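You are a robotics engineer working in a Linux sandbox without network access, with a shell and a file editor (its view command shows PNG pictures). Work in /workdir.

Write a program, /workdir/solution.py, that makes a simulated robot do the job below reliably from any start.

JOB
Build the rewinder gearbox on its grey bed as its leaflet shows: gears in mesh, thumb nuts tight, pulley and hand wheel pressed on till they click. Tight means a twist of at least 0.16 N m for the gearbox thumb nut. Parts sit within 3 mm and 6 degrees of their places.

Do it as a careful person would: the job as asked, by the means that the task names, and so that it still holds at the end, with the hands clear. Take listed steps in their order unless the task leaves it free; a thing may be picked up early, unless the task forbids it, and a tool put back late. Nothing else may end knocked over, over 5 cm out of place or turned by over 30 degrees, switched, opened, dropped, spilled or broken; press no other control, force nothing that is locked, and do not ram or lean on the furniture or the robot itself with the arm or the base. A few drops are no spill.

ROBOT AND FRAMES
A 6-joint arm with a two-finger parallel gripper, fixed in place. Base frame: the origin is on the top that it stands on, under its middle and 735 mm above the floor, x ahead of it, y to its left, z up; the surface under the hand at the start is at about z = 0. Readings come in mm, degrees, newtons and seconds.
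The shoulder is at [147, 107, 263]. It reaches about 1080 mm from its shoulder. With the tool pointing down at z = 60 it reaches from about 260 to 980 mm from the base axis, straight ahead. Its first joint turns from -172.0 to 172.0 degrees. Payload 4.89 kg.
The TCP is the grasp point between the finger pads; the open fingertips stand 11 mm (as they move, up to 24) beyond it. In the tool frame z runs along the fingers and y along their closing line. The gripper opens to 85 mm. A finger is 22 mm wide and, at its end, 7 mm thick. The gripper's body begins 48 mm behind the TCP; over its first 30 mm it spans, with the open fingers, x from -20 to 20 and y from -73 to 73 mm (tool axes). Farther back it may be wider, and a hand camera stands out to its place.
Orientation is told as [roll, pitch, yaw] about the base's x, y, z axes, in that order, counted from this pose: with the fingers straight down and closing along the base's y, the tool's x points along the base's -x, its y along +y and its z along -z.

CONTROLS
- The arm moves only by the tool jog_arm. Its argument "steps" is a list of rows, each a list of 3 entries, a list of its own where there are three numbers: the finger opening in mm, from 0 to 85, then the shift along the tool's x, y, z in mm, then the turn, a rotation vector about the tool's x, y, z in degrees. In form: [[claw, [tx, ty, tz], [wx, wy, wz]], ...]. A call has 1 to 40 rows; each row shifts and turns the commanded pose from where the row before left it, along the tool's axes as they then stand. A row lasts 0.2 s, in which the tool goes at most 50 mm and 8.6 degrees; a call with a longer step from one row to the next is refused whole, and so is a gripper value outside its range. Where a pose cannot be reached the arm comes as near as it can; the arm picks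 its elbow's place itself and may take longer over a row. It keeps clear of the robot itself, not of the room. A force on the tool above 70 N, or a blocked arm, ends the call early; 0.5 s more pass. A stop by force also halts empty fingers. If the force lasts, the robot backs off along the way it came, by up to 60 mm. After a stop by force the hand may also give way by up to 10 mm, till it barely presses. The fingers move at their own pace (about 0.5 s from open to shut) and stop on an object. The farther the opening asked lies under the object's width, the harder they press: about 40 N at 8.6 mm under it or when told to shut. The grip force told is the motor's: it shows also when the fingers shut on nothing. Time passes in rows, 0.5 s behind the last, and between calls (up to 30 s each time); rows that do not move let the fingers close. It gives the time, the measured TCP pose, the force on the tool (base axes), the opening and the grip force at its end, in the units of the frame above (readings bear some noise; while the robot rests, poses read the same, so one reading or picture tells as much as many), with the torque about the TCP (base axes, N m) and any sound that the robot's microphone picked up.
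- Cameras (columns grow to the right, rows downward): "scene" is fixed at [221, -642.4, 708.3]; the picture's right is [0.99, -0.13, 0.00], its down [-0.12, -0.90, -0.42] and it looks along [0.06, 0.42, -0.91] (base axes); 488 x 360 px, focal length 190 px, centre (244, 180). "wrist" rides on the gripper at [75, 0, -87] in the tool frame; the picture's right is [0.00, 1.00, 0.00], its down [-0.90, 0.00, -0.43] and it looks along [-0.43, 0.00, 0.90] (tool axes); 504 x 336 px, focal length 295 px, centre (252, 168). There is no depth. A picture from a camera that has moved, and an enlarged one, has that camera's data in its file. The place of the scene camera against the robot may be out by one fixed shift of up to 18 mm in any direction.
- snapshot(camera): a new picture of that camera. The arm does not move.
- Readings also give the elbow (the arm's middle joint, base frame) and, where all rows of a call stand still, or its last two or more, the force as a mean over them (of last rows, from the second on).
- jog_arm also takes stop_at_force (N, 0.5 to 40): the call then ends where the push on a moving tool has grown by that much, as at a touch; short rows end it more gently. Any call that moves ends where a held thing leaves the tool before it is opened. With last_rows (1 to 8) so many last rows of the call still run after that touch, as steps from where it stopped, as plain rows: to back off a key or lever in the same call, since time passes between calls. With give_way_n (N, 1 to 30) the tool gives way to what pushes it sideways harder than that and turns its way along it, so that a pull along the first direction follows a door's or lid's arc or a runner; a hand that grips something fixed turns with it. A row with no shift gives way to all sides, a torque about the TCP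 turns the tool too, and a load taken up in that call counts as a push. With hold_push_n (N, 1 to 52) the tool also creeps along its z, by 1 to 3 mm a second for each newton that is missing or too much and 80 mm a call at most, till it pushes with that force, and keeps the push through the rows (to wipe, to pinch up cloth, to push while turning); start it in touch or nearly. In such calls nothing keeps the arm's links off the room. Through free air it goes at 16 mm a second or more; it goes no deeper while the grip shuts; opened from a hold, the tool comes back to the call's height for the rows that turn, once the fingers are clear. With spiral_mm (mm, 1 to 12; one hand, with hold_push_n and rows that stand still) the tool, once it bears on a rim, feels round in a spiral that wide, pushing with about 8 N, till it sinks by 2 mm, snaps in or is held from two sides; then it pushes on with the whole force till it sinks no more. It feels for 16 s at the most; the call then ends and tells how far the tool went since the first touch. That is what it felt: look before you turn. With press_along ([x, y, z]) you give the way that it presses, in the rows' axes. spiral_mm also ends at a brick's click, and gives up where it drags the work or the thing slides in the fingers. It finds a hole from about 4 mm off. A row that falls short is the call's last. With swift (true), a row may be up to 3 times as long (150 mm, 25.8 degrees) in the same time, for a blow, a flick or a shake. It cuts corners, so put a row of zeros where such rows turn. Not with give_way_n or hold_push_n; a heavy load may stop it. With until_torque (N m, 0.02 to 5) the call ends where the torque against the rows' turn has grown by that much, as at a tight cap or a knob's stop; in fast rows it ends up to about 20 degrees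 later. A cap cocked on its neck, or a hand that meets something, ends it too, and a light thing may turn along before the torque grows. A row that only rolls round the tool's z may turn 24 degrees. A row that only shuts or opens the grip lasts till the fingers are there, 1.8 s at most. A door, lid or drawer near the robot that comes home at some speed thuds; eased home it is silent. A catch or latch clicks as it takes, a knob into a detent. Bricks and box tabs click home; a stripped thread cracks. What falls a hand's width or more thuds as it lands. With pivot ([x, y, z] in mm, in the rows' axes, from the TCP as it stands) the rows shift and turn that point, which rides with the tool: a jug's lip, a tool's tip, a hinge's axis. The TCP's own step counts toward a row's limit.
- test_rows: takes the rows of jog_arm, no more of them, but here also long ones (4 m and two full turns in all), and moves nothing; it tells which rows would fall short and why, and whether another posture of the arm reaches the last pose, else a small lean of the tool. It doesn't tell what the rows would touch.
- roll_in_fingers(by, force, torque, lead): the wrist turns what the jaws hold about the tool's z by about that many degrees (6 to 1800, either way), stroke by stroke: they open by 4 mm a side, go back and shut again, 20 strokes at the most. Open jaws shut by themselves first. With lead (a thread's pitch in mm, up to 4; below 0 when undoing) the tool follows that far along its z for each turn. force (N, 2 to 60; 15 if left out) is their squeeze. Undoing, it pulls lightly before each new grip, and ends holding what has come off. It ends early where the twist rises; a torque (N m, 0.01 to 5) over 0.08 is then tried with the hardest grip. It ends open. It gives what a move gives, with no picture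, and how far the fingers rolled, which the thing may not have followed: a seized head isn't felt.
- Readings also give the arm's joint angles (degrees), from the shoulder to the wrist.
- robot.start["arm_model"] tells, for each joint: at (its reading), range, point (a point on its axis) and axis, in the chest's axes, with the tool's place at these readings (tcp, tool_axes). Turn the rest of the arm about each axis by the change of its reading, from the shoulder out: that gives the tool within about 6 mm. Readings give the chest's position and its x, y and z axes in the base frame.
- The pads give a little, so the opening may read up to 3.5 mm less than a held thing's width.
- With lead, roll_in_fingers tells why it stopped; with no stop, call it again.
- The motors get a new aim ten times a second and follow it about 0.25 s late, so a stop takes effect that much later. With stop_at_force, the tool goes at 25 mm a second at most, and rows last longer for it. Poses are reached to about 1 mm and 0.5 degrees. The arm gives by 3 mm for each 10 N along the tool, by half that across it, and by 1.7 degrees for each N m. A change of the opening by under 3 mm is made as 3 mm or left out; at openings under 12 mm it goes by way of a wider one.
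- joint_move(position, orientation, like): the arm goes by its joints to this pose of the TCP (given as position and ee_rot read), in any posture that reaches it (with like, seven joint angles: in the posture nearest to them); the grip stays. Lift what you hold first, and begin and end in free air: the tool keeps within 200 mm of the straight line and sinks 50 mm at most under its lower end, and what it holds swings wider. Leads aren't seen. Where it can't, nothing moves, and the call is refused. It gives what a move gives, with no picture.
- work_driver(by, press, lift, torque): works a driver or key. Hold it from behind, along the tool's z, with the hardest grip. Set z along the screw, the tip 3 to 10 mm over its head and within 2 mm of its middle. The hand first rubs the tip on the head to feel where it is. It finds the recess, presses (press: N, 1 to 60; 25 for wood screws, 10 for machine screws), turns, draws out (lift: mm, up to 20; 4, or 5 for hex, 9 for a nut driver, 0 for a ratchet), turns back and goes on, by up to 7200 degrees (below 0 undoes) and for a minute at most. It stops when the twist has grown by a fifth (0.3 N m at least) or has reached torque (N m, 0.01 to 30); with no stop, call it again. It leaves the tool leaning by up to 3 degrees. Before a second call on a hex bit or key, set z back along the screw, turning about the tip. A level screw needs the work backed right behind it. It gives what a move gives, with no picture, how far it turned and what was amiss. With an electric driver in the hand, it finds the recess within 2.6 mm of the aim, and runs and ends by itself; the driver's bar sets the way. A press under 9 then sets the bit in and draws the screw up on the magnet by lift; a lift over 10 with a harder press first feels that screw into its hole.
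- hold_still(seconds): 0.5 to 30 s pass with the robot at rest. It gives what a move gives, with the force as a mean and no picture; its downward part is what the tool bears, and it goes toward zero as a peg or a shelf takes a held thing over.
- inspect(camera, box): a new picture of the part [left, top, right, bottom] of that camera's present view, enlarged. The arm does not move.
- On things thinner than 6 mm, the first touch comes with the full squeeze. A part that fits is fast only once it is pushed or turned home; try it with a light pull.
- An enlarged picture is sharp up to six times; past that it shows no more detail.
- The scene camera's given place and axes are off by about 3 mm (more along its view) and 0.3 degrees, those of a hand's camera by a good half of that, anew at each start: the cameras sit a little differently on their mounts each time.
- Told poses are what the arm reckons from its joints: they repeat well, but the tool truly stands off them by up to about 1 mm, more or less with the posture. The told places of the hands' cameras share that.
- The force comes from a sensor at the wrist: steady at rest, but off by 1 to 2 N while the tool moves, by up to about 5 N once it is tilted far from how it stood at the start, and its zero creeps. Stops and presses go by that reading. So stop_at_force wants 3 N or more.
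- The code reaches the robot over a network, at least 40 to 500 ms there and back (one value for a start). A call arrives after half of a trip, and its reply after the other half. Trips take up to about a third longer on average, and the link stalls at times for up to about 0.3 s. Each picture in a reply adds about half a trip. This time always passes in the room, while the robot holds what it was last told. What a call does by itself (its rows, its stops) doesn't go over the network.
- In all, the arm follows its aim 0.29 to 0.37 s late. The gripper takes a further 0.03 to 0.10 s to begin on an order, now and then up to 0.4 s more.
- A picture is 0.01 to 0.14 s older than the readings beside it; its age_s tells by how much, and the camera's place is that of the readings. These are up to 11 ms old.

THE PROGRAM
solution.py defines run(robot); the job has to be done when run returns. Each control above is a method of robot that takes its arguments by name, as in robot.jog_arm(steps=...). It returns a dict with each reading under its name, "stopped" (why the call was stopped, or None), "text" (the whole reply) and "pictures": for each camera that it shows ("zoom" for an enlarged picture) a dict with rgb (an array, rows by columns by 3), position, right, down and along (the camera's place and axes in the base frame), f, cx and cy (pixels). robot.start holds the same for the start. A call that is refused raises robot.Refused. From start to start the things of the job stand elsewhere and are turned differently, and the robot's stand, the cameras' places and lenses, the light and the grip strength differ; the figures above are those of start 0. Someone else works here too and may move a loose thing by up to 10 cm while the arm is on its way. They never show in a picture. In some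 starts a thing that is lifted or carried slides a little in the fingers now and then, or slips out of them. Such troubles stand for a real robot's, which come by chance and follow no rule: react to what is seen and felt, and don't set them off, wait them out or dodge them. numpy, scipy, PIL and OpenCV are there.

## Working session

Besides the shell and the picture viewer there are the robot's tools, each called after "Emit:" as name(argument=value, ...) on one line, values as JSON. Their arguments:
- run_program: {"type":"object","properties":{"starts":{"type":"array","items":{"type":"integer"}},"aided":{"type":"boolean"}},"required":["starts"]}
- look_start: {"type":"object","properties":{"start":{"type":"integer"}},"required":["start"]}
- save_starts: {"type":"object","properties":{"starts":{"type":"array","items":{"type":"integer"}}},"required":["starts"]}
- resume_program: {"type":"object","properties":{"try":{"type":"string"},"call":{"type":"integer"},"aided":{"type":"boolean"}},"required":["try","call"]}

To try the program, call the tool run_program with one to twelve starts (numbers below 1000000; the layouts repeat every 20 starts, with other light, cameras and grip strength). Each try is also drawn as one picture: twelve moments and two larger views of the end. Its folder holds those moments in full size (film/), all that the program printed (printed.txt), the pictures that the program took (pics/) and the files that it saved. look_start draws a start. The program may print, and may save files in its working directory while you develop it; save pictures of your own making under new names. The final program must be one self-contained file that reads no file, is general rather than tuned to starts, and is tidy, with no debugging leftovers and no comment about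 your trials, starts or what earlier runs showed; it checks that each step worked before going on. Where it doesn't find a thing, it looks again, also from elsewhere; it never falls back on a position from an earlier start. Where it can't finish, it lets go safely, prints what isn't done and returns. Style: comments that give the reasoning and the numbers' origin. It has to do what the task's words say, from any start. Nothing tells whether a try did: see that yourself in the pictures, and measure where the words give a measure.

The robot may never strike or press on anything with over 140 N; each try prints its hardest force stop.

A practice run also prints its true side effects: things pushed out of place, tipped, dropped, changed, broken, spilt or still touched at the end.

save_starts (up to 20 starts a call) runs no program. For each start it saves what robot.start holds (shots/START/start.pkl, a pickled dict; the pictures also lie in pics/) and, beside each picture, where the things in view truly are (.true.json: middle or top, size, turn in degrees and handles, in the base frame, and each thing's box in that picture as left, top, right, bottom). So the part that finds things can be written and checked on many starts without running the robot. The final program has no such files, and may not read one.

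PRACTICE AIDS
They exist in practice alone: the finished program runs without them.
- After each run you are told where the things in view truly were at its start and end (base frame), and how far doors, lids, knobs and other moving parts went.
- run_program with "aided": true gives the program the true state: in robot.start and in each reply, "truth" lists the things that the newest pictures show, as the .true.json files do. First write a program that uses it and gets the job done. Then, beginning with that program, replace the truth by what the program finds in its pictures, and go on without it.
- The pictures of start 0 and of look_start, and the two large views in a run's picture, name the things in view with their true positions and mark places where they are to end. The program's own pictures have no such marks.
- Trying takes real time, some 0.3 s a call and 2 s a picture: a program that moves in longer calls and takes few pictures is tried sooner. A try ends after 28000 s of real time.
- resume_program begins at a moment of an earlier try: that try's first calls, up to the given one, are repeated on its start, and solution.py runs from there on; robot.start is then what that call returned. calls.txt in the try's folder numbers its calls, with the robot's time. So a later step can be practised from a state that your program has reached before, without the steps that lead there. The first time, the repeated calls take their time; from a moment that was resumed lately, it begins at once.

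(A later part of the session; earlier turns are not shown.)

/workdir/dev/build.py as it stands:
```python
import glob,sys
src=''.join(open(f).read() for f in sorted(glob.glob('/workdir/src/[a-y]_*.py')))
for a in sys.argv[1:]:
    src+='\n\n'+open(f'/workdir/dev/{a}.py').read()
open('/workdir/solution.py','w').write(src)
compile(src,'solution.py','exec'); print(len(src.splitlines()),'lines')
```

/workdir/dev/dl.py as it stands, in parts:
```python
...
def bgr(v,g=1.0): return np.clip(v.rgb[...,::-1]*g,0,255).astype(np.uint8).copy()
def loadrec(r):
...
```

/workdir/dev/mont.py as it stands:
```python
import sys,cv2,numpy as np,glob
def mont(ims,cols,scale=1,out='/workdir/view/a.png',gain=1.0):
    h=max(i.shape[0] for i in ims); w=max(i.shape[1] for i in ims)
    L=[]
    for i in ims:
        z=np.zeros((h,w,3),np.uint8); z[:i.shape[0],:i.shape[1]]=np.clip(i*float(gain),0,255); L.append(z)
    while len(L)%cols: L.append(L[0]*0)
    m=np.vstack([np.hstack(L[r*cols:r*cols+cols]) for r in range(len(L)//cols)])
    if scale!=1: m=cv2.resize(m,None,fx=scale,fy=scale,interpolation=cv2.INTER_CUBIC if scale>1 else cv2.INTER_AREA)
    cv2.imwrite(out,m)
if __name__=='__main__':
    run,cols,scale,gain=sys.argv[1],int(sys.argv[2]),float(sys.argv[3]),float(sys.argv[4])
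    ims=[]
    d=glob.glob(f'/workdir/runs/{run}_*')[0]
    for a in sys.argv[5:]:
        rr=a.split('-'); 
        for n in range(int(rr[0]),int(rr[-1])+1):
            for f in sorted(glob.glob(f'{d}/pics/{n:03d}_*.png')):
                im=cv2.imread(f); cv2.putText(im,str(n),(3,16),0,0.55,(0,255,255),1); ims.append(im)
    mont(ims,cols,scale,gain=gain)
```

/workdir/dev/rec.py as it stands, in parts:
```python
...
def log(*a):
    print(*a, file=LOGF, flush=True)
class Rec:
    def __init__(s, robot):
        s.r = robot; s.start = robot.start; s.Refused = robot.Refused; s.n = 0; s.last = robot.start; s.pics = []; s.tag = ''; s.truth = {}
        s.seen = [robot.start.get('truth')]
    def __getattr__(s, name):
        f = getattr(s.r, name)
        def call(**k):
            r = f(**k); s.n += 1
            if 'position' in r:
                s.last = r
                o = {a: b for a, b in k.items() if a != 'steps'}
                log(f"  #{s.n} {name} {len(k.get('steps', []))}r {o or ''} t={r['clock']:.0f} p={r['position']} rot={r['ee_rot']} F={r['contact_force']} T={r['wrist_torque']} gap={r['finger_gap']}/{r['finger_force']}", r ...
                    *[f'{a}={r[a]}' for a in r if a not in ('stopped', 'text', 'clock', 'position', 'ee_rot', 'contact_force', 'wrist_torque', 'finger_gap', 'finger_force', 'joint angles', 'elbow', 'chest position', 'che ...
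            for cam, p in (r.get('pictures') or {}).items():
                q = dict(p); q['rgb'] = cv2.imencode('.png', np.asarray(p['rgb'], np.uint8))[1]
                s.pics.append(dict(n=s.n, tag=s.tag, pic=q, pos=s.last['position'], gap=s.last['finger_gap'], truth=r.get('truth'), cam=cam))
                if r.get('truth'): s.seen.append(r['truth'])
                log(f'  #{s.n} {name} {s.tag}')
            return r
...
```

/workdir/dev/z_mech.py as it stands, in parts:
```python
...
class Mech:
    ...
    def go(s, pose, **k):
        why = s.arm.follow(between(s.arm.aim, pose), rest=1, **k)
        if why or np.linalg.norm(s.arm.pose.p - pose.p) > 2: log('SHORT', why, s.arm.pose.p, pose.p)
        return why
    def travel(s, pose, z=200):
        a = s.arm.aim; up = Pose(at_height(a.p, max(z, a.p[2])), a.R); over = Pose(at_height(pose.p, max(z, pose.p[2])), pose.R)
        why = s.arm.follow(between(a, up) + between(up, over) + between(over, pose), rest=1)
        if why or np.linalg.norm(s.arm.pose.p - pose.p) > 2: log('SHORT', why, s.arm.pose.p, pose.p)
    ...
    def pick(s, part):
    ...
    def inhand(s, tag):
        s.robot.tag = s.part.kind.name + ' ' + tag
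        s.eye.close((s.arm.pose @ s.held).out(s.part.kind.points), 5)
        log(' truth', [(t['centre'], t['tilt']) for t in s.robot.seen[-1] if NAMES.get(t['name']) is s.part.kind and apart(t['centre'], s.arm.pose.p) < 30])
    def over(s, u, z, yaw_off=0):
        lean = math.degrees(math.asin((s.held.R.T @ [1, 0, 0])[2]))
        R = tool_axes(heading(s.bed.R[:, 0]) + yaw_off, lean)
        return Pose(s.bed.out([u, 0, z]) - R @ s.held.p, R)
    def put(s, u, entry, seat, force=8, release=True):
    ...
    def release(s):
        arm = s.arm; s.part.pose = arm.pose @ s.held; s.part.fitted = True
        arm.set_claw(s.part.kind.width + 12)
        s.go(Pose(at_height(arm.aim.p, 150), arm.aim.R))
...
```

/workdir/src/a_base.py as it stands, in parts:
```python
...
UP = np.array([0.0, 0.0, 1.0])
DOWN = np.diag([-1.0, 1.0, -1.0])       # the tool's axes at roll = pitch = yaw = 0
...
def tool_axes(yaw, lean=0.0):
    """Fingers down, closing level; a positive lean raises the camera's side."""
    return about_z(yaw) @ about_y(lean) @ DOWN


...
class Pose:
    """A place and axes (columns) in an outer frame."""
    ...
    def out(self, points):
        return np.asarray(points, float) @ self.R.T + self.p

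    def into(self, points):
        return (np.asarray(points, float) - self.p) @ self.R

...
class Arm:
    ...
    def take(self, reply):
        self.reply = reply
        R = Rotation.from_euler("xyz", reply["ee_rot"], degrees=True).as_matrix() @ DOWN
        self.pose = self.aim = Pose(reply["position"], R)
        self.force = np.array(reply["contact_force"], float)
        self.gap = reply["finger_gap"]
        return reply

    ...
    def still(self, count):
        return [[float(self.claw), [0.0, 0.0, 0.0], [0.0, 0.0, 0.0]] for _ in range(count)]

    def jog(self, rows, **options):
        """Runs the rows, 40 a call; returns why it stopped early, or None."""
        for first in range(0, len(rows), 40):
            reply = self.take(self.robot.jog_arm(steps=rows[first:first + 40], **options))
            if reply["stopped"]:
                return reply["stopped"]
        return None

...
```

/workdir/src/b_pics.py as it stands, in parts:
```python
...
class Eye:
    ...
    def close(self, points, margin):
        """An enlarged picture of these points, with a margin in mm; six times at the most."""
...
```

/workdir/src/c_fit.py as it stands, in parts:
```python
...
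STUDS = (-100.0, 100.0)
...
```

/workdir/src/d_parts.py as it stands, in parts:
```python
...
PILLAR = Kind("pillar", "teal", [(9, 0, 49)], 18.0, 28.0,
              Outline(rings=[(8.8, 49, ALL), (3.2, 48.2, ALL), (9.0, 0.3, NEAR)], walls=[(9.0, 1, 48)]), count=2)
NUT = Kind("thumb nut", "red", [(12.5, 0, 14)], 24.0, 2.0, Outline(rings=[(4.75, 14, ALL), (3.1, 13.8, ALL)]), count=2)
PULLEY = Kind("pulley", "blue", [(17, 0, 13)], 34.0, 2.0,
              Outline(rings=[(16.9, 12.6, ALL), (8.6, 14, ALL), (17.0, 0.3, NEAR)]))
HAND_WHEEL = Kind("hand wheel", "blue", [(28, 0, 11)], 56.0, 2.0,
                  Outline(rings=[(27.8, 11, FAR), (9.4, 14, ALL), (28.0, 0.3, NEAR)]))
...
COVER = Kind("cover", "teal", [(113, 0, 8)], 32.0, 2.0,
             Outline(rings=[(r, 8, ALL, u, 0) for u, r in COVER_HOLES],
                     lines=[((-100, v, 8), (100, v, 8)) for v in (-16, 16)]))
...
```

```bash
cd /workdir && grep -v '^  #' runs/014_start5/dev.txt | cut -c1-150; grep -n -A12 'PUT shaft -54' runs/014_start5/dev.txt | cut -c1-330 | head -6; cat > dev/pm.py <<'E'
import sys; sys.path.insert(0,'/workdir/dev')
from dl import *
import re
d=loadrec(sys.argv[1]); pat=sys.argv[2]; cols=int(sys.argv[3]); sc=float(sys.argv[4]); lo,hi=(map(int,sys.argv[5].split('-')) if len(sys.argv)>5 else (0,99999))
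ims=[]
for v in d['views']:
    if re.search(pat,v.tag) and lo<=v.n<=hi:
        im=bgr(v,1.25); cv2.putText(im,f'{v.n} {v.tag}',(3,22),0,0.4/sc if sc<0.8 else 0.5,(0,255,255),2 if sc<0.6 else 1); ims.append(im)
print(len(ims)); mont(ims[:60],cols,sc)
E
python3 dev/pm.py 014_start5 'lifted|over' 6 0.5
```

```text
PICK shaft (11.991879510878011, 320, 0, np.float64(18.635700195603388))
 fit1 [ 498.57 -184.41    5.  ] 0.78 0.85
 fit2 [ 498.48 -184.52    5.49] [ 498.46 -184.39    5.59] 0.53 0.75
 gripped 8.0 [ 0.27 -0.21 76.81]
 truth [([499.0, -185.0, 70.0], 0)]
 truth [([520.0, -301.0, 63.0], 0)]
PUT shaft -54.0
SHORT stopped in row 2: the force on the tool changed by as much as was asked; the commanded pose now lies on the row's line, as far along as the tool
  foot at [-0.14 -0.03  5.19] want 4 F [ 0.28 -0.14 -0.1 ]
PICK shaft (11.995896853336859, 320, 0, np.float64(18.315639496934814))
 fit1 [ 470.29 -165.65    5.  ] 0.76 0.86
 fit2 [ 470.06 -165.92    5.48] [ 470.04 -165.78    5.73] 0.71 0.56
 gripped 8.0 [-0.14 -0.25 76.67]
 truth [([471.0, -167.0, 70.0], 0)]
 truth [([546.0, -327.0, 62.0], 0)]
PUT shaft -18.0
SHORT stopped in row 2: the force on the tool changed by as much as was asked; the commanded pose now lies on the row's line, as far along as the tool
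  foot at [-0.17 -0.04  6.03] want 4 F [ 0.14 -0.14  1.2 ]
SHORT None [ 545.4 -326.4   84.7] [ 545.54 -326.11   80.17]
  foot at [-0.16 -0.04  6.03] want 4 F [-2.55 -0.28 10.2 ]
SHORT None [ 546.1 -326.3   84.5] [ 545.54 -326.11   80.17]
  foot at [ 1.07 -0.28  5.84] want 4 F [-5.45 -1.9  21.  ]
SHORT None [ 545.4 -325.9  141. ] [ 546.1 -326.3  150. ]
PICK shaft (11.997294225420124, 320, 0, np.float64(18.635700195603388))
 fit1 [ 441.9  -146.95    5.  ] 0.77 0.8
 fit2 [ 441.68 -147.22    5.42] [ 441.66 -147.16    5.44] 0.73 0.56
 gripped 8.0 [-0.61 -0.48 76.36]
 truth [([443.0, -148.0, 70.0], 0)]
 truth [([572.0, -352.0, 62.0], 0)]
PUT shaft 18.0
SHORT stopped in row 2: the force on the tool changed by as much as was asked; the commanded pose now lies on the row's line, as far along as the tool
  foot at [ 0.5  -0.25  5.34] want 4 F [ 0.21 -0.64  0.3 ]
PICK shaft (11.991444504585962, 320, 0, np.float64(37.135872102358164))
 fit1 [ 413.42 -128.47    5.  ] 0.78 0.86
 fit2 [ 413.51 -128.37    5.34] [ 413.41 -128.36    5.54] 0.72 0.83
 gripped 8.0 [ 0.7  -0.22 76.05]
 truth [([414.0, -129.0, 70.0], 0)]
 truth [([596.0, -378.0, 62.0], 0)]
PUT shaft 54.0
SHORT stopped in row 2: the force on the tool changed by as much as was asked; the commanded pose now lies on the row's line, as far along as the tool
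  foot at [-0.35 -0.34  5.44] want 4 F [ 0.14 -0.28  0.8 ]
PICK short spacer (11.984505408261636, 310, 0, np.float64(14.986975491941415))
 fit1 [ 378.41 -184.98    1.  ] 0.82 0.84
 fit2 [ 378.62 -184.8     0.58] [ 378.58 -184.93    0.37] 0.69 0.65
 gripped 14.8 [-0.16  0.55 26.53]
 truth [([378.0, -185.0, 34.0], 0)]
 truth [([520.0, -302.0, 88.0], 0)]
PUT short spacer -54.0
SHORT stopped in row 3: the force on the tool changed by as much as was asked; the commanded pose now lies on the row's line, as far along as the tool
  foot at [-0.08 -0.18 20.07] want 20 F [0.28 0.14 1.  ]
PICK medium spacer (11.991541834093091, 330, 0, np.float64(20.930513728392246))
 fit1 [448.15 -62.74   1.  ] 0.82 0.87
 fit2 [448.08 -62.86   1.14] [448.11 -62.81   1.01] 0.66 0.69
 gripped 14.8 [ 0.03  0.04 26.19]
 truth [([448.0, -63.0, 39.0], 0)]
 truth [([546.0, -327.0, 93.0], 0)]
PUT medium spacer -18.0
SHORT stopped in row 3: the force on the tool changed by as much as was asked; the commanded pose now lies on the row's line, as far along as the tool
  foot at [ 0.29 -0.14 20.91] want 20 F [-0.07  0.07  0.3 ]
PICK long spacer (11.989797616981695, 310, 0, np.float64(21.24357081548025))
 fit1 [ 340.01 -133.03    1.  ] 0.8 0.85
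 fit2 [ 340.04 -133.      0.86] [ 340.07 -133.03    0.71] 0.65 0.77
 gripped 14.8 [ 0.11 -0.17 30.39]
 truth [([340.0, -133.0, 44.0], 0)]
 truth [([572.0, -351.0, 96.0], 1)]
PUT long spacer 18.0
SHORT stopped in row 3: the force on the tool changed by as much as was asked; the commanded pose now lies on the row's line, as far along as the tool
  foot at [ 0.1   0.47 20.61] want 20 F [ 0.35 -1.06  1.  ]
PICK extra long spacer (11.969015763950441, 300, 0, np.float64(22.878821793907065))
 fit1 [ 393.52 -266.41    1.  ] 0.79 0.82
 fit2 [ 393.76 -266.27    1.56] [ 393.56 -266.31    1.56] 0.66 0.59
 gripped 14.5 [ 0.02 -0.52 40.74]
 truth [([394.0, -267.0, 49.0], 0)]
 truth [([598.0, -377.0, 102.0], 0)]
PUT extra long spacer 54.0
SHORT stopped in row 3: the force on the tool changed by as much as was asked; the commanded pose now lies on the row's line, as far along as the tool
  foot at [ 0.07  0.   21.66] want 20 F [ 0.35 -0.92  1.1 ]
PICK purple gear (11.997624053167932, 300, 0, 40.0)
 fit1 [ 509.73 -516.33    1.  ] 0.63 0.86
 fit2 [ 509.92 -516.22    1.5 ] [ 509.71 -516.22    1.73] 0.68 0.63
 gripped 13.6 [-0.39  0.15 64.17]
 truth [([509.0, -517.0, 61.0], 0)]
 truth [([520.0, -302.0, 113.0], 0)]
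PUT purple gear -54.0
SHORT stopped in row 3: the force on the tool changed by as much as was asked; the commanded pose now lies on the row's line, as far along as the tool
  foot at [ 0.04 -0.17 29.53] want 28 F [0.   0.42 1.4 ]
PICK green gear (11.951748132573877, 300, 0, 40.0)
 fit1 [ 311.4  -217.83    1.  ] 0.69 0.96
 fit2 [ 311.12 -218.      0.96] [ 311.28 -217.91    0.86] 0.75 0.93
 gripped 27.2 [-0.01  0.14 34.14]
 truth [([311.0, -218.0, 39.0], 0)]
 truth [([546.0, -327.0, 93.0], 0)]
PUT green gear -18.0
SHORT stopped in row 3: the force on the tool changed by as much as was asked; the commanded pose now lies on the row's line, as far along as the tool
  foot at [ 1.72 -0.31 45.46] want 38 F [2.48 0.35 0.2 ]
SHORT None [ 545.5 -326.7   74.9] [ 545.36 -326.49   71.64]
  foot at [ 0.36  0.08 38.76] want 38 F [ 0.57 -0.57  6.5 ]
SHORT None [ 545.5 -326.5  146.9] [ 545.5 -326.7  150. ]
PICK yellow gear (11.98966388378555, 310, 0, np.float64(36.183726404636474))
 fit1 [ 678.16 -550.47    1.  ] 0.77 0.91
 fit2 [ 678.16 -550.47    0.82] [ 678.22 -550.49    0.66] 0.79 0.94
 gripped 26.9 [-0.69 -0.58 34.14]
 truth [([679.0, -551.0, 40.0], 0)]
 truth [([572.0, -352.0, 96.0], 0)]
PUT yellow gear 18.0
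  foot at [ 0.18  0.33 45.46] want 48 F [ 0.42 -0.    0.2 ]
PICK orange gear (-3.029863885836724, 300, 15, 40.0)
 fit1 [ 267.19 -119.79    1.  ] 0.6 0.79
 fit2 [ 267.19 -119.79    2.09] [ 267.16 -119.73    2.02] 0.59 0.75
 gripped 13.9 [-3.87  0.2  38.69]
 truth [([267.0, -120.0, 46.0], 0)]
 truth [([596.0, -379.0, 97.0], 0)]
PUT orange gear 54.0
SHORT stopped in row 2: the force on the tool changed by as much as was asked; the commanded pose now lies on the row's line, as far along as the tool
  foot at [ 0.19 -0.69 60.04] want 58 F [-0.64  0.64  0.9 ]
SHORT None [ 601.3 -382.3  100.2] [ 601.05 -381.38   95.88]
  foot at [ 0.5  -0.62 59.87] want 58 F [-2.48 -1.06  9.9 ]
SHORT None [ 600.5 -381.5  145.9] [ 601.3 -382.3  150. ]
19:PUT shaft -54.0
20-  #13 jog_arm 2r {'stop_at_force': 8} t=19 p=[520.2, -301.1, 84.0] rot=[0.1, 0.1, -44.9] F=[0.1, -0.3, -0.1] T=[0.06, 0.05, 0.01] gap=8.0/45.6 stopped in row 2: the force on the tool changed by as much as was asked; the commanded pose now lies on the row's line, as far along as the tool got joints allow a turn about the tool'
21-SHORT stopped in row 2: the force on the tool changed by as much as was asked; the commanded pose now lies on the row's line, as far along as the tool got [ 520.2 -301.1   84. ] [ 520.32 -300.99   80.31]
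22-  foot at [-0.14 -0.03  5.19] want 4 F [ 0.28 -0.14 -0.1 ]
23-  #14 jog_arm 2r  t=20 p=[520.2, -301.1, 84.0] rot=[0.1, 0.1, -44.9] F=[0.1, -0.5, -0.2] T=[0.06, 0.01, 0.01] gap=19.6/0.0  mean force=[0.13, -0.44, 0.0] joints allow a turn about the tool's z of=[170.0, -170.0]
24-  #15 jog_arm 3r  t=22 p=[519.7, -300.9, 150.0] rot=[0.1, 0.1, -44.9] F=[-0.2, -0.1, -0.6] T=[0.0, -0.02, 0.0] gap=19.6/0.1  joints allow a turn about the tool's z of=[170.0, -170.0]
36
```

View /workdir/view/a.png

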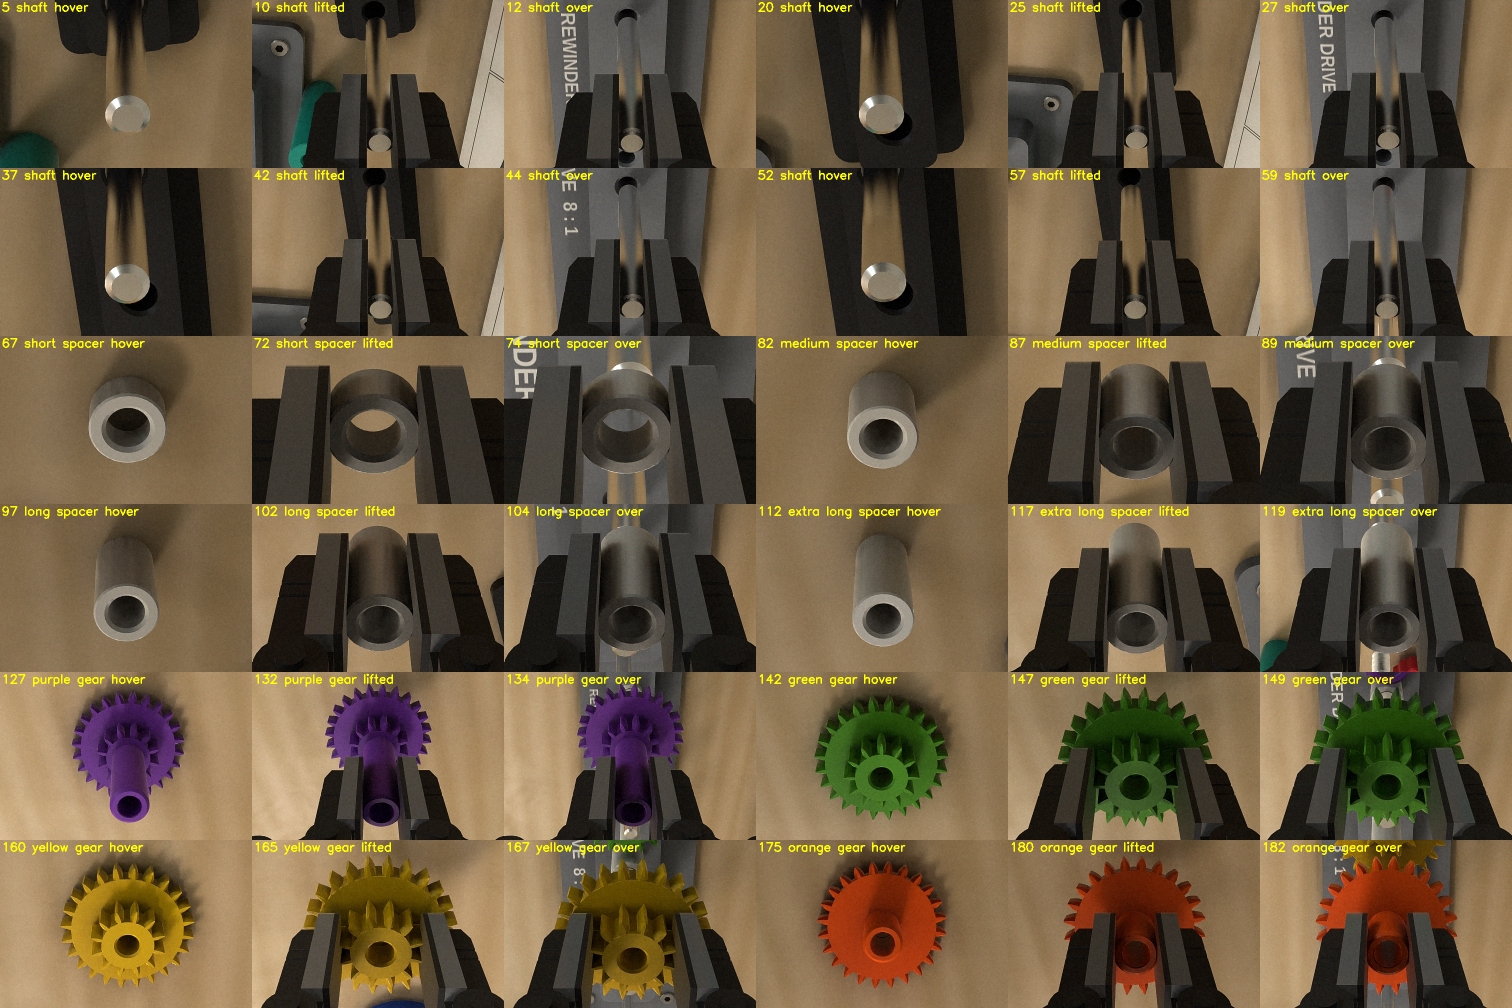

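```bash
cd /workdir
cat > dev/z_m2.py <<'E'
def STEPS(m):
    L = m.bench.loose; arm = m.arm; arm.claw = 85.
    for p in m.bench.parts[:12]: p.fitted = True; p.pose = m.bed
    for u in STUDS:
        m.pick(L(PILLAR)[0]); m.put(u, 90, 20)
    m.pick(L(COVER)[0]); m.put(0, 92, 69)
    m.robot.tag = 'built'; arm.claw = 85.
    m.go(Pose(m.bed.p + UP * 190, tool_axes(45))); m.eye.close(m.bed.out([[-110, 0, 80], [110, 0, 80]]), 20)
    m.pick(L(NUT)[0])
    m.travel(m.over(100, 97)); m.inhand('over')
    m.go(m.over(100, 76), stop_at_force=5)
    log('foot', m.bed.into((arm.pose @ m.held).p))
    m.inhand('on')
    for i in range(3):
        r = arm.take(m.robot.roll_in_fingers(by=720, force=15, torque=0.2, lead=1.0))
        log(r['text']); log('foot', m.bed.into((arm.pose @ m.held).p)); m.inhand('rolled')
E
python3 dev/build.py rec z_mech z_m2
```

```text
868 lines
```

Emit:
resume_program(try="014_start5", call=188, aided=true)

```text
start 5: the program crashed; ended at 292 s after 0 calls; force stops 0; side effects: none; picture: runs/015_start5/film.png
truly, at the start (base frame, mm): purple gear wheel middle [510.0, -517.0, 31.0], turned -162.0 degrees; green gear wheel middle [311.0, -219.0, 10.0], turned -60.0 degrees; long gear spacer middle [340.0, -133.0, 14.0], turned -26.0 degrees; yellow gear wheel middle [678.0, -551.0, 10.0], turned 117.0 degrees; extra long gear spacer middle [394.0, -267.0, 19.0], turned -45.0 degrees; orange gear wheel middle [267.0, -120.0, 16.0], turned 31.0 degrees; cover pillar middle [640.0, -498.0, 25.0], turned -40.0 degrees; cover pillar middle [524.0, -241.0, 25.0], turned 66.0 degrees; gearbox cover middle [297.0, -461.0, 4.0], turned -26.0 degrees; gearbox thumb nut middle [700.0, -454.0, 7.0], turned 53.0 degrees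; gearbox thumb nut middle [879.0, -448.0, 7.0], turned -88.0 degrees; belt pulley middle [838.0, -594.0, 7.0], turned 106.0 degrees; hand wheel middle [746.0, -612.0, 19.0], turned 2.0 degrees; gearbox leaflet middle [711.0, -184.0, 133.0], turned -45.0 degrees
truly, at the end (base frame, mm): steel shaft middle [596.0, -378.0, 42.0], turned -34.0 degrees; purple gear wheel middle [520.0, -301.0, 61.0], turned -147.0 degrees; steel shaft middle [571.0, -352.0, 42.0], turned -34.0 degrees; green gear wheel middle [545.0, -326.0, 50.0], turned -40.0 degrees; steel shaft middle [545.0, -326.0, 42.0], turned -35.0 degrees; yellow gear wheel middle [572.0, -352.0, 60.0], turned 120.0 degrees; orange gear wheel middle [596.0, -378.0, 76.0], turned 51.0 degrees; cover pillar middle [640.0, -498.0, 25.0], turned -40.0 degrees; cover pillar middle [524.0, -241.0, 25.0], turned 66.0 degrees; gearbox cover middle [297.0, -461.0, 4.0], turned -26.0 degrees; gearbox thumb nut middle [700.0, -454.0, 7.0], turned 53.0 degrees; gearbox thumb nut middle [879.0, -448.0, 7.0], turned -88.0 degrees; belt pulley middle [838.0, -594.0, 7.0], turned 106.0 degrees; hand wheel middle [746.0, -612.0, 19.0], turned 2.0 degrees; gearbox leaflet middle [711.0, -184.0, 133.0], turned -45.0 degrees; shaft rack middle [456.0, -157.0, 10.0], turned -33.0 degrees
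Traceback (most recent call last):
  File "solution.py", line 846, in run
    m = Mech(robot)
  File "solution.py", line 762, in __init__
    s.robot = robot; s.arm = Arm(robot); s.eye = Eye(s.arm)
                                                 ~~~^^^^^^^
  File "solution.py", line 291, in __init__
    self.lens = {key: arm.robot.start["pictures"]["wrist"][key] for key in ("f", "cx", "cy")}
                      ~~~~~~~~~~~~~~~~~~~~~~~~~~~^^^^^^^^^
KeyError: 'wrist'
Traceback (most recent call last):
  File "solution.py", line 850, in run
    robot.save(mount=(m.eye.mount.p, m.eye.mount.R))
                      ^
UnboundLocalError: cannot access local variable 'm' where it is not associated with a value
```

```bash
cd /workdir && python3 - <<'E'
s=open('dev/rec.py').read()
s=s.replace("        s.seen = [robot.start.get('truth')]","        s.seen = [robot.start.get('truth')]\n        if 'wrist' not in (s.start.get('pictures') or {}): s.start = dict(s.start, pictures=robot.snapshot(camera='wrist')['pictures'])")
s=s.replace("'chest axes', 'pictures', 'truth')","'chest axes', 'pictures', 'truth', \"joints allow a turn about the tool's z of\")")
s=s.replace("r['stopped'] or '',","(r['stopped'] or '')[:90],")
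open('dev/rec.py','w').write(s)
E
python3 dev/build.py rec z_mech z_m2
```

```text
869 lines
```

Emit:
resume_program(try="014_start5", call=188, aided=true)

```text
start 5: the program ran to its end; ended at 556 s after 68 calls; force stops 0; side effects: none; picture: runs/016_start5/film.png
truly, at the start (base frame, mm): purple gear wheel middle [510.0, -517.0, 31.0], turned -162.0 degrees; green gear wheel middle [311.0, -219.0, 10.0], turned -60.0 degrees; long gear spacer middle [340.0, -133.0, 14.0], turned -26.0 degrees; yellow gear wheel middle [678.0, -551.0, 10.0], turned 117.0 degrees; extra long gear spacer middle [394.0, -267.0, 19.0], turned -45.0 degrees; orange gear wheel middle [267.0, -120.0, 16.0], turned 31.0 degrees; cover pillar middle [640.0, -498.0, 25.0], turned -40.0 degrees; cover pillar middle [524.0, -241.0, 25.0], turned 66.0 degrees; gearbox cover middle [297.0, -461.0, 4.0], turned -26.0 degrees; gearbox thumb nut middle [700.0, -454.0, 7.0], turned 53.0 degrees; gearbox thumb nut middle [879.0, -448.0, 7.0], turned -88.0 degrees; belt pulley middle [838.0, -594.0, 7.0], turned 106.0 degrees; hand wheel middle [746.0, -612.0, 19.0], turned 2.0 degrees; gearbox leaflet middle [711.0, -184.0, 133.0], turned -45.0 degrees
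truly, at the end (base frame, mm): steel shaft middle [596.0, -378.0, 42.0], turned -34.0 degrees; purple gear wheel middle [520.0, -301.0, 61.0], turned -147.0 degrees; steel shaft middle [571.0, -352.0, 42.0], turned -34.0 degrees; green gear wheel middle [545.0, -326.0, 50.0], turned -40.0 degrees; yellow gear wheel middle [571.0, -352.0, 60.0], turned 120.0 degrees; orange gear wheel middle [596.0, -378.0, 76.0], turned 51.0 degrees; cover pillar middle [487.0, -269.0, 47.0], turned -34.0 degrees; cover pillar middle [629.0, -410.0, 47.0], turned 1.0 degrees; gearbox cover middle [558.0, -339.0, 75.0], turned -45.0 degrees; gearbox thumb nut middle [629.0, -410.0, 87.0], turned -179.0 degrees; gearbox thumb nut middle [879.0, -448.0, 7.0], turned -88.0 degrees; belt pulley middle [838.0, -594.0, 7.0], turned 106.0 degrees; hand wheel middle [746.0, -612.0, 19.0], turned 2.0 degrees; gearbox leaflet middle [711.0, -184.0, 133.0], turned -45.0 degrees; shaft rack middle [456.0, -157.0, 10.0], turned -33.0 degrees; black lead plug middle [863.0, -656.0, 6.0], turned -45.0 degrees
```

```bash
cd /workdir && sed -n '1,/PICK thumb/p' runs/016_start5/dev.txt | grep -v '^  #' | cut -c1-120;  sed -n '/PICK thumb/,$p' runs/016_start5/dev.txt | tail -n +12| cut -c1-420; python3 dev/pm.py 016_start5 'lifted|over|built|on|rolled' 5 0.6
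```

```text
PICK pillar (11.992546042308755, 310, 0, np.float64(23.40522624291276))
 fit1 [ 640.   -497.88    1.  ] 0.68 0.77
 fit2 [ 640.21 -497.71    0.85] [ 640.18 -497.87    0.53] 0.67 0.65
 gripped 17.7 [ 0.02  0.16 52.67]
 truth [([640.0, -498.0, 55.0], 0)]
 truth [([486.0, -269.0, 121.0], 1)]
PUT pillar -100.0
SHORT stopped in row 3: the force on the tool changed by as much as was asked; the commanded pose now lies on the row's 
  foot at [ 0.46 -0.09 20.23] want 20 F [0.14 0.99 0.8 ]
PICK pillar (11.377030283769935, 20, 0, np.float64(12.27326363688943))
 fit1 [ 523.42 -240.64    1.  ] 0.66 0.79
 fit2 [ 523.57 -241.06    0.73] [ 523.38 -240.83    1.27] 0.53 0.56
 gripped 17.2 [-0.09 -0.28 51.83]
 truth [([523.0, -240.0, 55.0], 0)]
 truth [([629.0, -410.0, 122.0], 0)]
PUT pillar 100.0
SHORT stopped in row 3: the force on the tool changed by as much as was asked; the commanded pose now lies on the row's 
  foot at [-0.02 -0.03 21.27] want 20 F [ 0.14 -0.57  0.9 ]
PICK cover (11.482259569654099, np.float64(-26.0), 0, 40.0)
 fit1 [ 296.36 -460.39    1.  ] 0.78 0.92
 fit2 [ 296.36 -460.39    0.45] [ 296.85 -460.37   -0.25] 0.77 0.9
 gripped 32.0 [ 0.28 -0.44 25.65]
 truth [([297.0, -460.0, 34.0], 0)]
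 truth [([558.0, -339.0, 103.0], 0)]
PUT cover 0
SHORT None [ 558.3 -339.1   96.5] [ 558.65 -338.93   94.15]
  foot at [-0.12 -0.37 68.85] want 69 F [-0.07 -0.35  4.3 ]
SHORT None [ 558.3 -339.   147.5] [ 558.3 -339.1  150. ]
PICK thumb nut (10.751835967459517, 190, 0, np.float64(17.364141037864208))
 gripped 24.8 [-0.03 -0.09 26.26]
  #56 jog_arm 2r  t=387 p=[701.0, -453.3, 57.1] rot=[0.0, 0.0, -170.1] F=[0.0, 0.1, -0.7] T=[-0.05, 0.0, 0.0] gap=24.8/46.2 
  #57 inspect thumb nut lifted
 truth [([700.0, -453.0, 37.0], 0)]
  #58 jog_arm 23r  t=393 p=[629.0, -410.0, 125.3] rot=[0.0, -0.2, -45.1] F=[-0.3, 0.2, -0.2] T=[-0.05, -0.03, 0.02] gap=24.8/45.0 
  #59 inspect thumb nut over
 truth [([630.0, -411.0, 105.0], 0)]
  #60 jog_arm 2r {'stop_at_force': 5} t=395 p=[628.9, -410.1, 117.2] rot=[0.0, -0.2, -45.1] F=[0.1, 0.3, 0.6] T=[-0.01, 0.1, -0.01] gap=24.8/45.7 stopped in row 1: the force on the tool changed by as much as was asked; the commanded pos stopped in row 1=the force on the tool changed by as much as was asked; the commanded pose now lies on the row's line, as far along as the tool got
SHORT stopped in row 1: the force on the tool changed by as much as was asked; the commanded pose now lies on the row's line, as far along as the tool got [ 628.9 -410.1  117.2] [ 629.01 -409.67  104.26]
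foot [100.32  -0.39  88.94]
  #61 inspect thumb nut on
 truth [([630.0, -411.0, 97.0], 0)]
  #62 roll_in_fingers 0r {'by': 720, 'force': 15, 'torque': 0.2, 'lead': 1.0} t=447 p=[629.1, -409.4, 114.4] rot=[-0.8, -0.1, -44.4] F=[0.6, -0.8, -0.1] T=[0.07, 0.09, 0.01] gap=37.6/0.1  mean force=[0.37, -0.73, -0.06] fingers rolled=720.0 strokes=6
clock: 446.9
position: [629.1, -409.4, 114.4]
ee_rot: [-0.8, -0.1, -44.4]
contact_force: [0.6, -0.8, -0.1]
mean force: [0.37, -0.73, -0.06]
wrist_torque: [0.07, 0.09, 0.01]
finger_gap: 37.6
finger_force: 0.1
joint angles: [-46.5, 39.9, 0.0, 86.4, 126.5, 90.8, -2.0]
elbow: [253.0, -192.8, 589.1]
chest position: [0.0, -0.1, 263.1]
chest axes: [[1.0, 0.0, 0.0], [0.0, 1.0, 0.0], [0.0, 0.0, 1.0]]
fingers rolled: 720.0
strokes: 6
foot [99.92 -0.12 86.14]
  #63 inspect thumb nut rolled
 truth [([629.0, -410.0, 91.0], 0)]
  #64 roll_in_fingers 0r {'by': 720, 'force': 15, 'torque': 0.2, 'lead': 1.0} t=501 p=[629.4, -409.4, 112.3] rot=[-1.2, -0.2, -44.0] F=[0.4, -0.5, 0.6] T=[0.05, 0.06, 0.01] gap=37.6/0.0  mean force=[0.21, -0.57, 0.34] fingers rolled=720.0 strokes=6
clock: 500.7
position: [629.4, -409.4, 112.3]
ee_rot: [-1.2, -0.2, -44.0]
contact_force: [0.4, -0.5, 0.6]
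mean force: [0.21, -0.57, 0.34]
wrist_torque: [0.05, 0.06, 0.01]
finger_gap: 37.6
finger_force: 0.0
joint angles: [-46.3, 40.1, 0.0, 86.6, 126.9, 91.2, -2.4]
elbow: [253.9, -193.0, 587.9]
chest position: [0.0, -0.1, 263.1]
chest axes: [[1.0, 0.0, 0.0], [0.0, 1.0, 0.0], [0.0, 0.0, 1.0]]
fingers rolled: 720.0
strokes: 6
foot [100.19  -0.09  84.05]
  #65 inspect thumb nut rolled
 truth [([629.0, -410.0, 89.0], 0)]
  #66 roll_in_fingers 0r {'by': 720, 'force': 15, 'torque': 0.2, 'lead': 1.0} t=556 p=[629.5, -409.5, 110.2] rot=[-1.2, 0.0, -43.8] F=[0.6, -0.4, -0.4] T=[0.05, 0.09, 0.02] gap=37.6/0.1  mean force=[0.57, -0.67, -0.25] fingers rolled=720.0 strokes=6
clock: 556.0
position: [629.5, -409.5, 110.2]
ee_rot: [-1.2, 0.0, -43.8]
contact_force: [0.6, -0.4, -0.4]
mean force: [0.57, -0.67, -0.25]
wrist_torque: [0.05, 0.09, 0.02]
finger_gap: 37.6
finger_force: 0.1
joint angles: [-46.3, 40.4, 0.0, 86.4, 126.9, 91.2, -2.6]
elbow: [254.9, -194.2, 587.1]
chest position: [0.0, -0.1, 263.1]
chest axes: [[1.0, 0.0, 0.0], [0.0, 1.0, 0.0], [0.0, 0.0, 1.0]]
fingers rolled: 720.0
strokes: 6
foot [100.24  -0.09  81.95]
  #67 inspect thumb nut rolled
 truth [([629.0, -410.0, 87.0], 0)]
19
```

View /workdir/view/a.png

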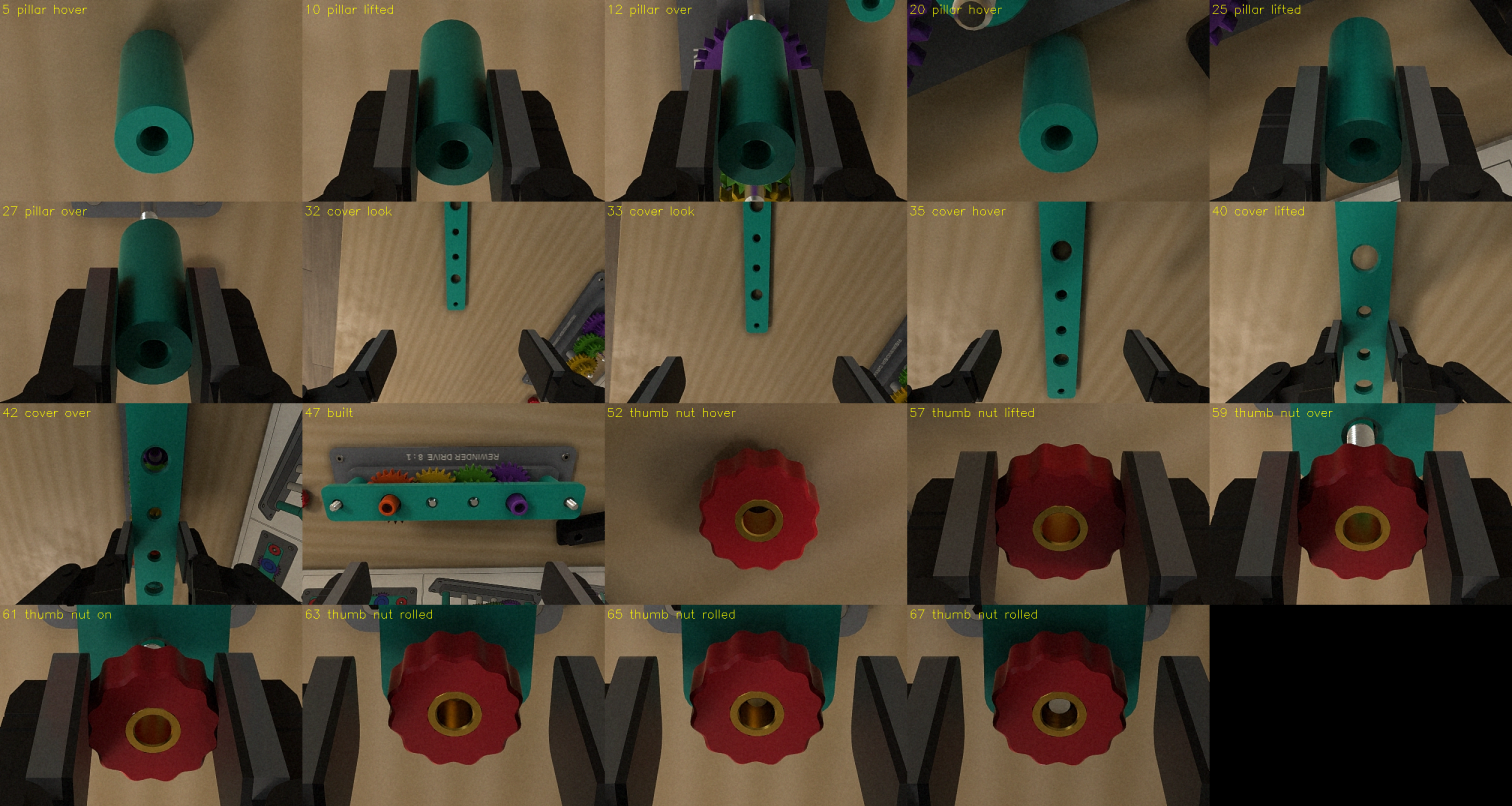

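```bash
cd /workdir && cat > dev/z_m3.py <<'E'
def brief(r): return {k: r[k] for k in r if k not in ('text', 'joint angles', 'elbow', 'chest position', 'chest axes', 'pictures', 'truth', 'clock')}
def STEPS(m):
    L = m.bench.loose; arm = m.arm; arm.claw = 37.6
    for p in m.bench.parts[:16]: p.fitted = True; p.pose = m.bed
    m.part = m.bench.parts[15]; m.held = Pose([0, 0, 24], DOWN)
    for i in range(2):
        r = arm.take(m.robot.roll_in_fingers(by=720, force=15, torque=0.22, lead=1.0)); m.inhand('rolled')
    m.release()
    m.pick(L(NUT)[0])
    m.travel(m.over(-100, 97)); m.inhand('over')
    m.go(m.over(-100, 76), stop_at_force=8)
    log('foot', m.bed.into((arm.pose @ m.held).p)); m.inhand('on')
    arm.jog(arm.still(3), hold_push_n=8, spiral_mm=3)
    log('foot', m.bed.into((arm.pose @ m.held).p)); m.inhand('spiral')
    for i in range(2):
        r = arm.take(m.robot.roll_in_fingers(by=1800, force=15, torque=0.22, lead=1.0)); m.inhand('rolled')
    m.release()
    for k, u in ((PULLEY, -54), (HAND_WHEEL, 54)):
        m.pick(L(k)[0])
        m.travel(m.over(u, 97)); m.inhand('over')
        for f in (6, 12, 20, 30, 40):
            m.go(m.over(u, 66), stop_at_force=f)
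            log('foot', f, m.bed.into((arm.pose @ m.held).p), arm.force); m.inhand('on')
        m.release()
    m.robot.tag = 'built'; arm.claw = 85.
    m.go(Pose(m.bed.p + UP * 190, tool_axes(45))); m.eye.close(m.bed.out([[-110, 0, 80], [110, 0, 80]]), 20)
E
python3 dev/build.py rec z_mech z_m3; tail -3 runs/016_start5/calls.txt | cut -c1-150
```

```text
879 lines
254 500.9 s inspect
255 556.0 s roll_in_fingers
256 556.2 s inspect
```

Emit:
resume_program(try="016_start5", call=256, aided=true)

```text
start 5: the program ran to its end; ended at 549 s after 79 calls; force stops 0; side effects: none; picture: runs/017_start5/film.png
truly, at the start (base frame, mm): purple gear wheel middle [510.0, -517.0, 31.0], turned -162.0 degrees; green gear wheel middle [311.0, -219.0, 10.0], turned -60.0 degrees; long gear spacer middle [340.0, -133.0, 14.0], turned -26.0 degrees; yellow gear wheel middle [678.0, -551.0, 10.0], turned 117.0 degrees; extra long gear spacer middle [394.0, -267.0, 19.0], turned -45.0 degrees; orange gear wheel middle [267.0, -120.0, 16.0], turned 31.0 degrees; cover pillar middle [640.0, -498.0, 25.0], turned -40.0 degrees; cover pillar middle [524.0, -241.0, 25.0], turned 66.0 degrees; gearbox cover middle [297.0, -461.0, 4.0], turned -26.0 degrees; gearbox thumb nut middle [700.0, -454.0, 7.0], turned 53.0 degrees; gearbox thumb nut middle [879.0, -448.0, 7.0], turned -88.0 degrees; belt pulley middle [838.0, -594.0, 7.0], turned 106.0 degrees; hand wheel middle [746.0, -612.0, 19.0], turned 2.0 degrees; gearbox leaflet middle [711.0, -184.0, 133.0], turned -45.0 degrees
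truly, at the end (base frame, mm): purple gear wheel middle [520.0, -301.0, 61.0], turned -147.0 degrees; steel shaft middle [571.0, -352.0, 42.0], turned -34.0 degrees; green gear wheel middle [545.0, -326.0, 50.0], turned -40.0 degrees; steel shaft middle [545.0, -326.0, 42.0], turned -35.0 degrees; yellow gear wheel middle [572.0, -352.0, 60.0], turned 120.0 degrees; orange gear wheel middle [596.0, -378.0, 76.0], turned 51.0 degrees; cover pillar middle [487.0, -269.0, 47.0], turned -29.0 degrees; cover pillar middle [524.0, -241.0, 25.0], turned 66.0 degrees; gearbox cover middle [297.0, -461.0, 4.0], turned -26.0 degrees; gearbox thumb nut middle [700.0, -454.0, 7.0], turned 53.0 degrees; gearbox thumb nut middle [487.0, -268.0, 92.0], turned -55.0 degrees; belt pulley middle [763.0, -663.0, 7.0], turned 122.0 degrees; hand wheel middle [749.0, -615.0, 19.0], turned 2.0 degrees; gearbox leaflet middle [711.0, -184.0, 133.0], turned -45.0 degrees; shaft rack middle [456.0, -157.0, 10.0], turned -33.0 degrees
```

```bash
cd /workdir && grep -E 'roll_in|spiral_mm|^foot|truth|PICK|fit2|gripp|sound|click|stop_at_force.: [^8]' runs/017_start5/dev.txt | sed 's/stopped in row.: the force on the tool changed by as much as was asked; the commanded pos//; s/stopped in row [0-9]=.*got//' | cut -c1-430; python3 dev/pm.py 017_start5 'lifted| over|built|on|rolled|spiral' 7 0.42
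```

```text
  #1 roll_in_fingers 0r {'by': 720, 'force': 15, 'torque': 0.22, 'lead': 1.0} t=404 p=[628.5, -409.6, 164.6] rot=[0.3, 0.0, -44.7] F=[0.2, 0.0, 0.1] T=[-0.01, 0.03, 0.0] gap=0.0/33.6 the jaws are shut, and hold nothing mean force=[0.13, -0.04, 0.03] fingers rolled=0.0 strokes=0
 truth []
  #3 roll_in_fingers 0r {'by': 720, 'force': 15, 'torque': 0.22, 'lead': 1.0} t=406 p=[628.5, -409.6, 164.6] rot=[0.3, 0.0, -44.7] F=[0.2, -0.1, -0.2] T=[-0.01, 0.04, 0.01] gap=0.0/33.5 the jaws are shut, and hold nothing mean force=[0.13, -0.09, 0.02] fingers rolled=0.0 strokes=0
 truth []
PICK thumb nut (-3.9912569559895115, 220, 15, np.float64(19.372615406433496))
 fit2 [ 879.68 -447.49    2.94] [ 880.07 -447.14    5.1 ] 0.54 0.53
 gripped 25.2 [-1.45 -0.43 28.78]
 truth [([879.0, -448.0, 37.0], 0)]
 truth [([489.0, -268.0, 100.0], 1)]
foot [-100.91    0.64   92.2 ]
 truth [([488.0, -268.0, 96.0], 1)]
  #21 jog_arm 3r {'hold_push_n': 8, 'spiral_mm': 3} t=437 p=[490.9, -271.7, 118.2] rot=[-0.5, 14.8, -45.3] F=[0.4, -0.2, 0.7] T=[-0.11, 0.0, 0.01] gap=24.8/44.0 stopped in row 3: it sank and bears again, or is held from two sides; the commanded pose i mean force=[0.65, -0.11, 7.45] the tool went since the first touch=[-0.9, -0.2, -4.0] stopped in row 3=it sank and bears again, or is held from two sides; the commanded pose is n
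foot [-101.2    -0.49   88.01]
 truth [([487.0, -268.0, 92.0], 0)]
  #23 roll_in_fingers 0r {'by': 1800, 'force': 15, 'torque': 0.22, 'lead': 1.0} t=458 p=[492.6, -273.5, 125.1] rot=[-0.3, 14.8, -45.4] F=[0.5, -0.4, 0.4] T=[0.0, -0.03, 0.0] gap=0.0/37.1 the grip shut on nothing mean force=[0.71, -0.55, 1.04] fingers rolled=38.0 strokes=1
 truth [([487.0, -268.0, 92.0], 0)]
  #25 roll_in_fingers 0r {'by': 1800, 'force': 15, 'torque': 0.22, 'lead': 1.0} t=461 p=[492.5, -273.5, 125.1] rot=[-0.3, 14.8, -45.4] F=[0.0, -0.4, 0.4] T=[0.02, -0.06, -0.02] gap=0.0/36.5 the jaws are shut, and hold nothing mean force=[0.23, -0.15, 0.53] fingers rolled=0.0 strokes=0
 truth [([487.0, -268.0, 92.0], 0)]
PICK pulley (-4.537147651213123, 160, 15, np.float64(23.69337359116841))
 fit2 [ 838.33 -593.6     1.72] [ 838.35 -593.47    1.23] 0.57 0.58
 gripped 33.7 [-1.43  0.18 28.04]
 truth [([838.0, -594.0, 37.0], 0)]
 truth [([838.0, -594.0, 37.0], 0)]
  #41 jog_arm 21r {'stop_at_force': 6} t=501 p=[524.0, -305.6, 95.1] rot=[0.2, 14.9, -45.1] F=[0.1, 0.0, 0.2] T=[0.0, 0.01, 0.0] gap=24.5/0.0 
foot 6 [-53.7   -0.16  65.63] [0.1 0.  0.2]
 truth []
  #43 jog_arm 2r {'stop_at_force': 12} t=503 p=[524.2, -305.4, 95.8] rot=[-0.1, 14.9, -44.8] F=[-0.1, 0.0, 0.4] T=[-0.02, -0.01, -0.01] gap=24.5/0.0 
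foot 12 [-53.7   -0.05  66.33] [-0.1  0.   0.4]
 truth []
  #45 jog_arm 2r {'stop_at_force': 20} t=504 p=[524.1, -305.4, 95.7] rot=[-0.1, 14.9, -44.8] F=[-0.1, 0.0, 0.4] T=[-0.02, -0.02, -0.02] gap=24.5/0.1 
foot 20 [-53.77  -0.12  66.23] [-0.1  0.   0.4]
 truth []
  #47 jog_arm 2r {'stop_at_force': 30} t=506 p=[523.4, -304.8, 95.4] rot=[-0.1, 14.9, -44.9] F=[0.1, 0.0, 0.1] T=[0.0, 0.02, -0.02] gap=24.5/0.0 
foot 30 [-54.69  -0.18  65.93] [0.1 0.  0.1]
 truth []
  #49 jog_arm 2r {'stop_at_force': 40} t=508 p=[523.4, -304.8, 95.4] rot=[-0.1, 14.9, -44.8] F=[-0.3, 0.0, 0.1] T=[0.0, -0.05, -0.03] gap=24.5/0.1 
foot 40 [-54.69  -0.19  65.93] [-0.3  0.   0.1]
 truth []
PICK hand wheel (-3.9579895421847593, 210, 15, 40.0)
 fit2 [ 746.29 -612.01    1.42] [ 746.14 -611.92    0.63] 0.52 0.71
 gripped 43.5 [-3.1  -3.36 35.21]
 truth [([749.0, -615.0, 19.0], 0)]
 truth []
  #65 jog_arm 2r {'stop_at_force': 6} t=535 p=[601.9, -379.1, 103.0] rot=[0.1, 14.6, -44.7] F=[0.3, 0.1, 0.2] T=[-0.02, 0.03, 0.02] gap=46.1/0.1 
foot 6 [53.32 -0.76 66.14] [0.3 0.1 0.2]
 truth []
  #67 jog_arm 2r {'stop_at_force': 12} t=536 p=[603.0, -378.9, 102.5] rot=[0.2, 15.2, -45.2] F=[-0.1, 0.3, 0.1] T=[-0.04, -0.03, 0.02] gap=46.1/0.0 
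foot 12 [53.57  0.27 65.7 ] [-0.1  0.3  0.1]
 truth []
  #69 jog_arm 2r {'stop_at_force': 20} t=538 p=[603.1, -379.0, 102.7] rot=[-0.2, 14.8, -45.0] F=[0.0, -0.1, 0.1] T=[-0.01, 0.01, 0.01] gap=46.1/0.0 
foot 20 [53.97  0.   65.88] [ 0.  -0.1  0.1]
 truth []
  #71 jog_arm 2r {'stop_at_force': 30} t=540 p=[603.1, -379.0, 102.7] rot=[-0.2, 14.8, -45.0] F=[0.0, 0.2, -0.1] T=[-0.05, 0.01, 0.02] gap=46.1/0.1 
foot 30 [53.97  0.   65.88] [ 0.   0.2 -0.1]
 truth []
  #73 jog_arm 2r {'stop_at_force': 40} t=541 p=[603.1, -379.0, 102.7] rot=[-0.2, 14.8, -45.0] F=[-0.1, 0.0, 0.1] T=[-0.01, -0.01, 0.01] gap=46.1/0.1 
foot 40 [53.97  0.   65.88] [-0.1  0.   0.1]
 truth []
23
```

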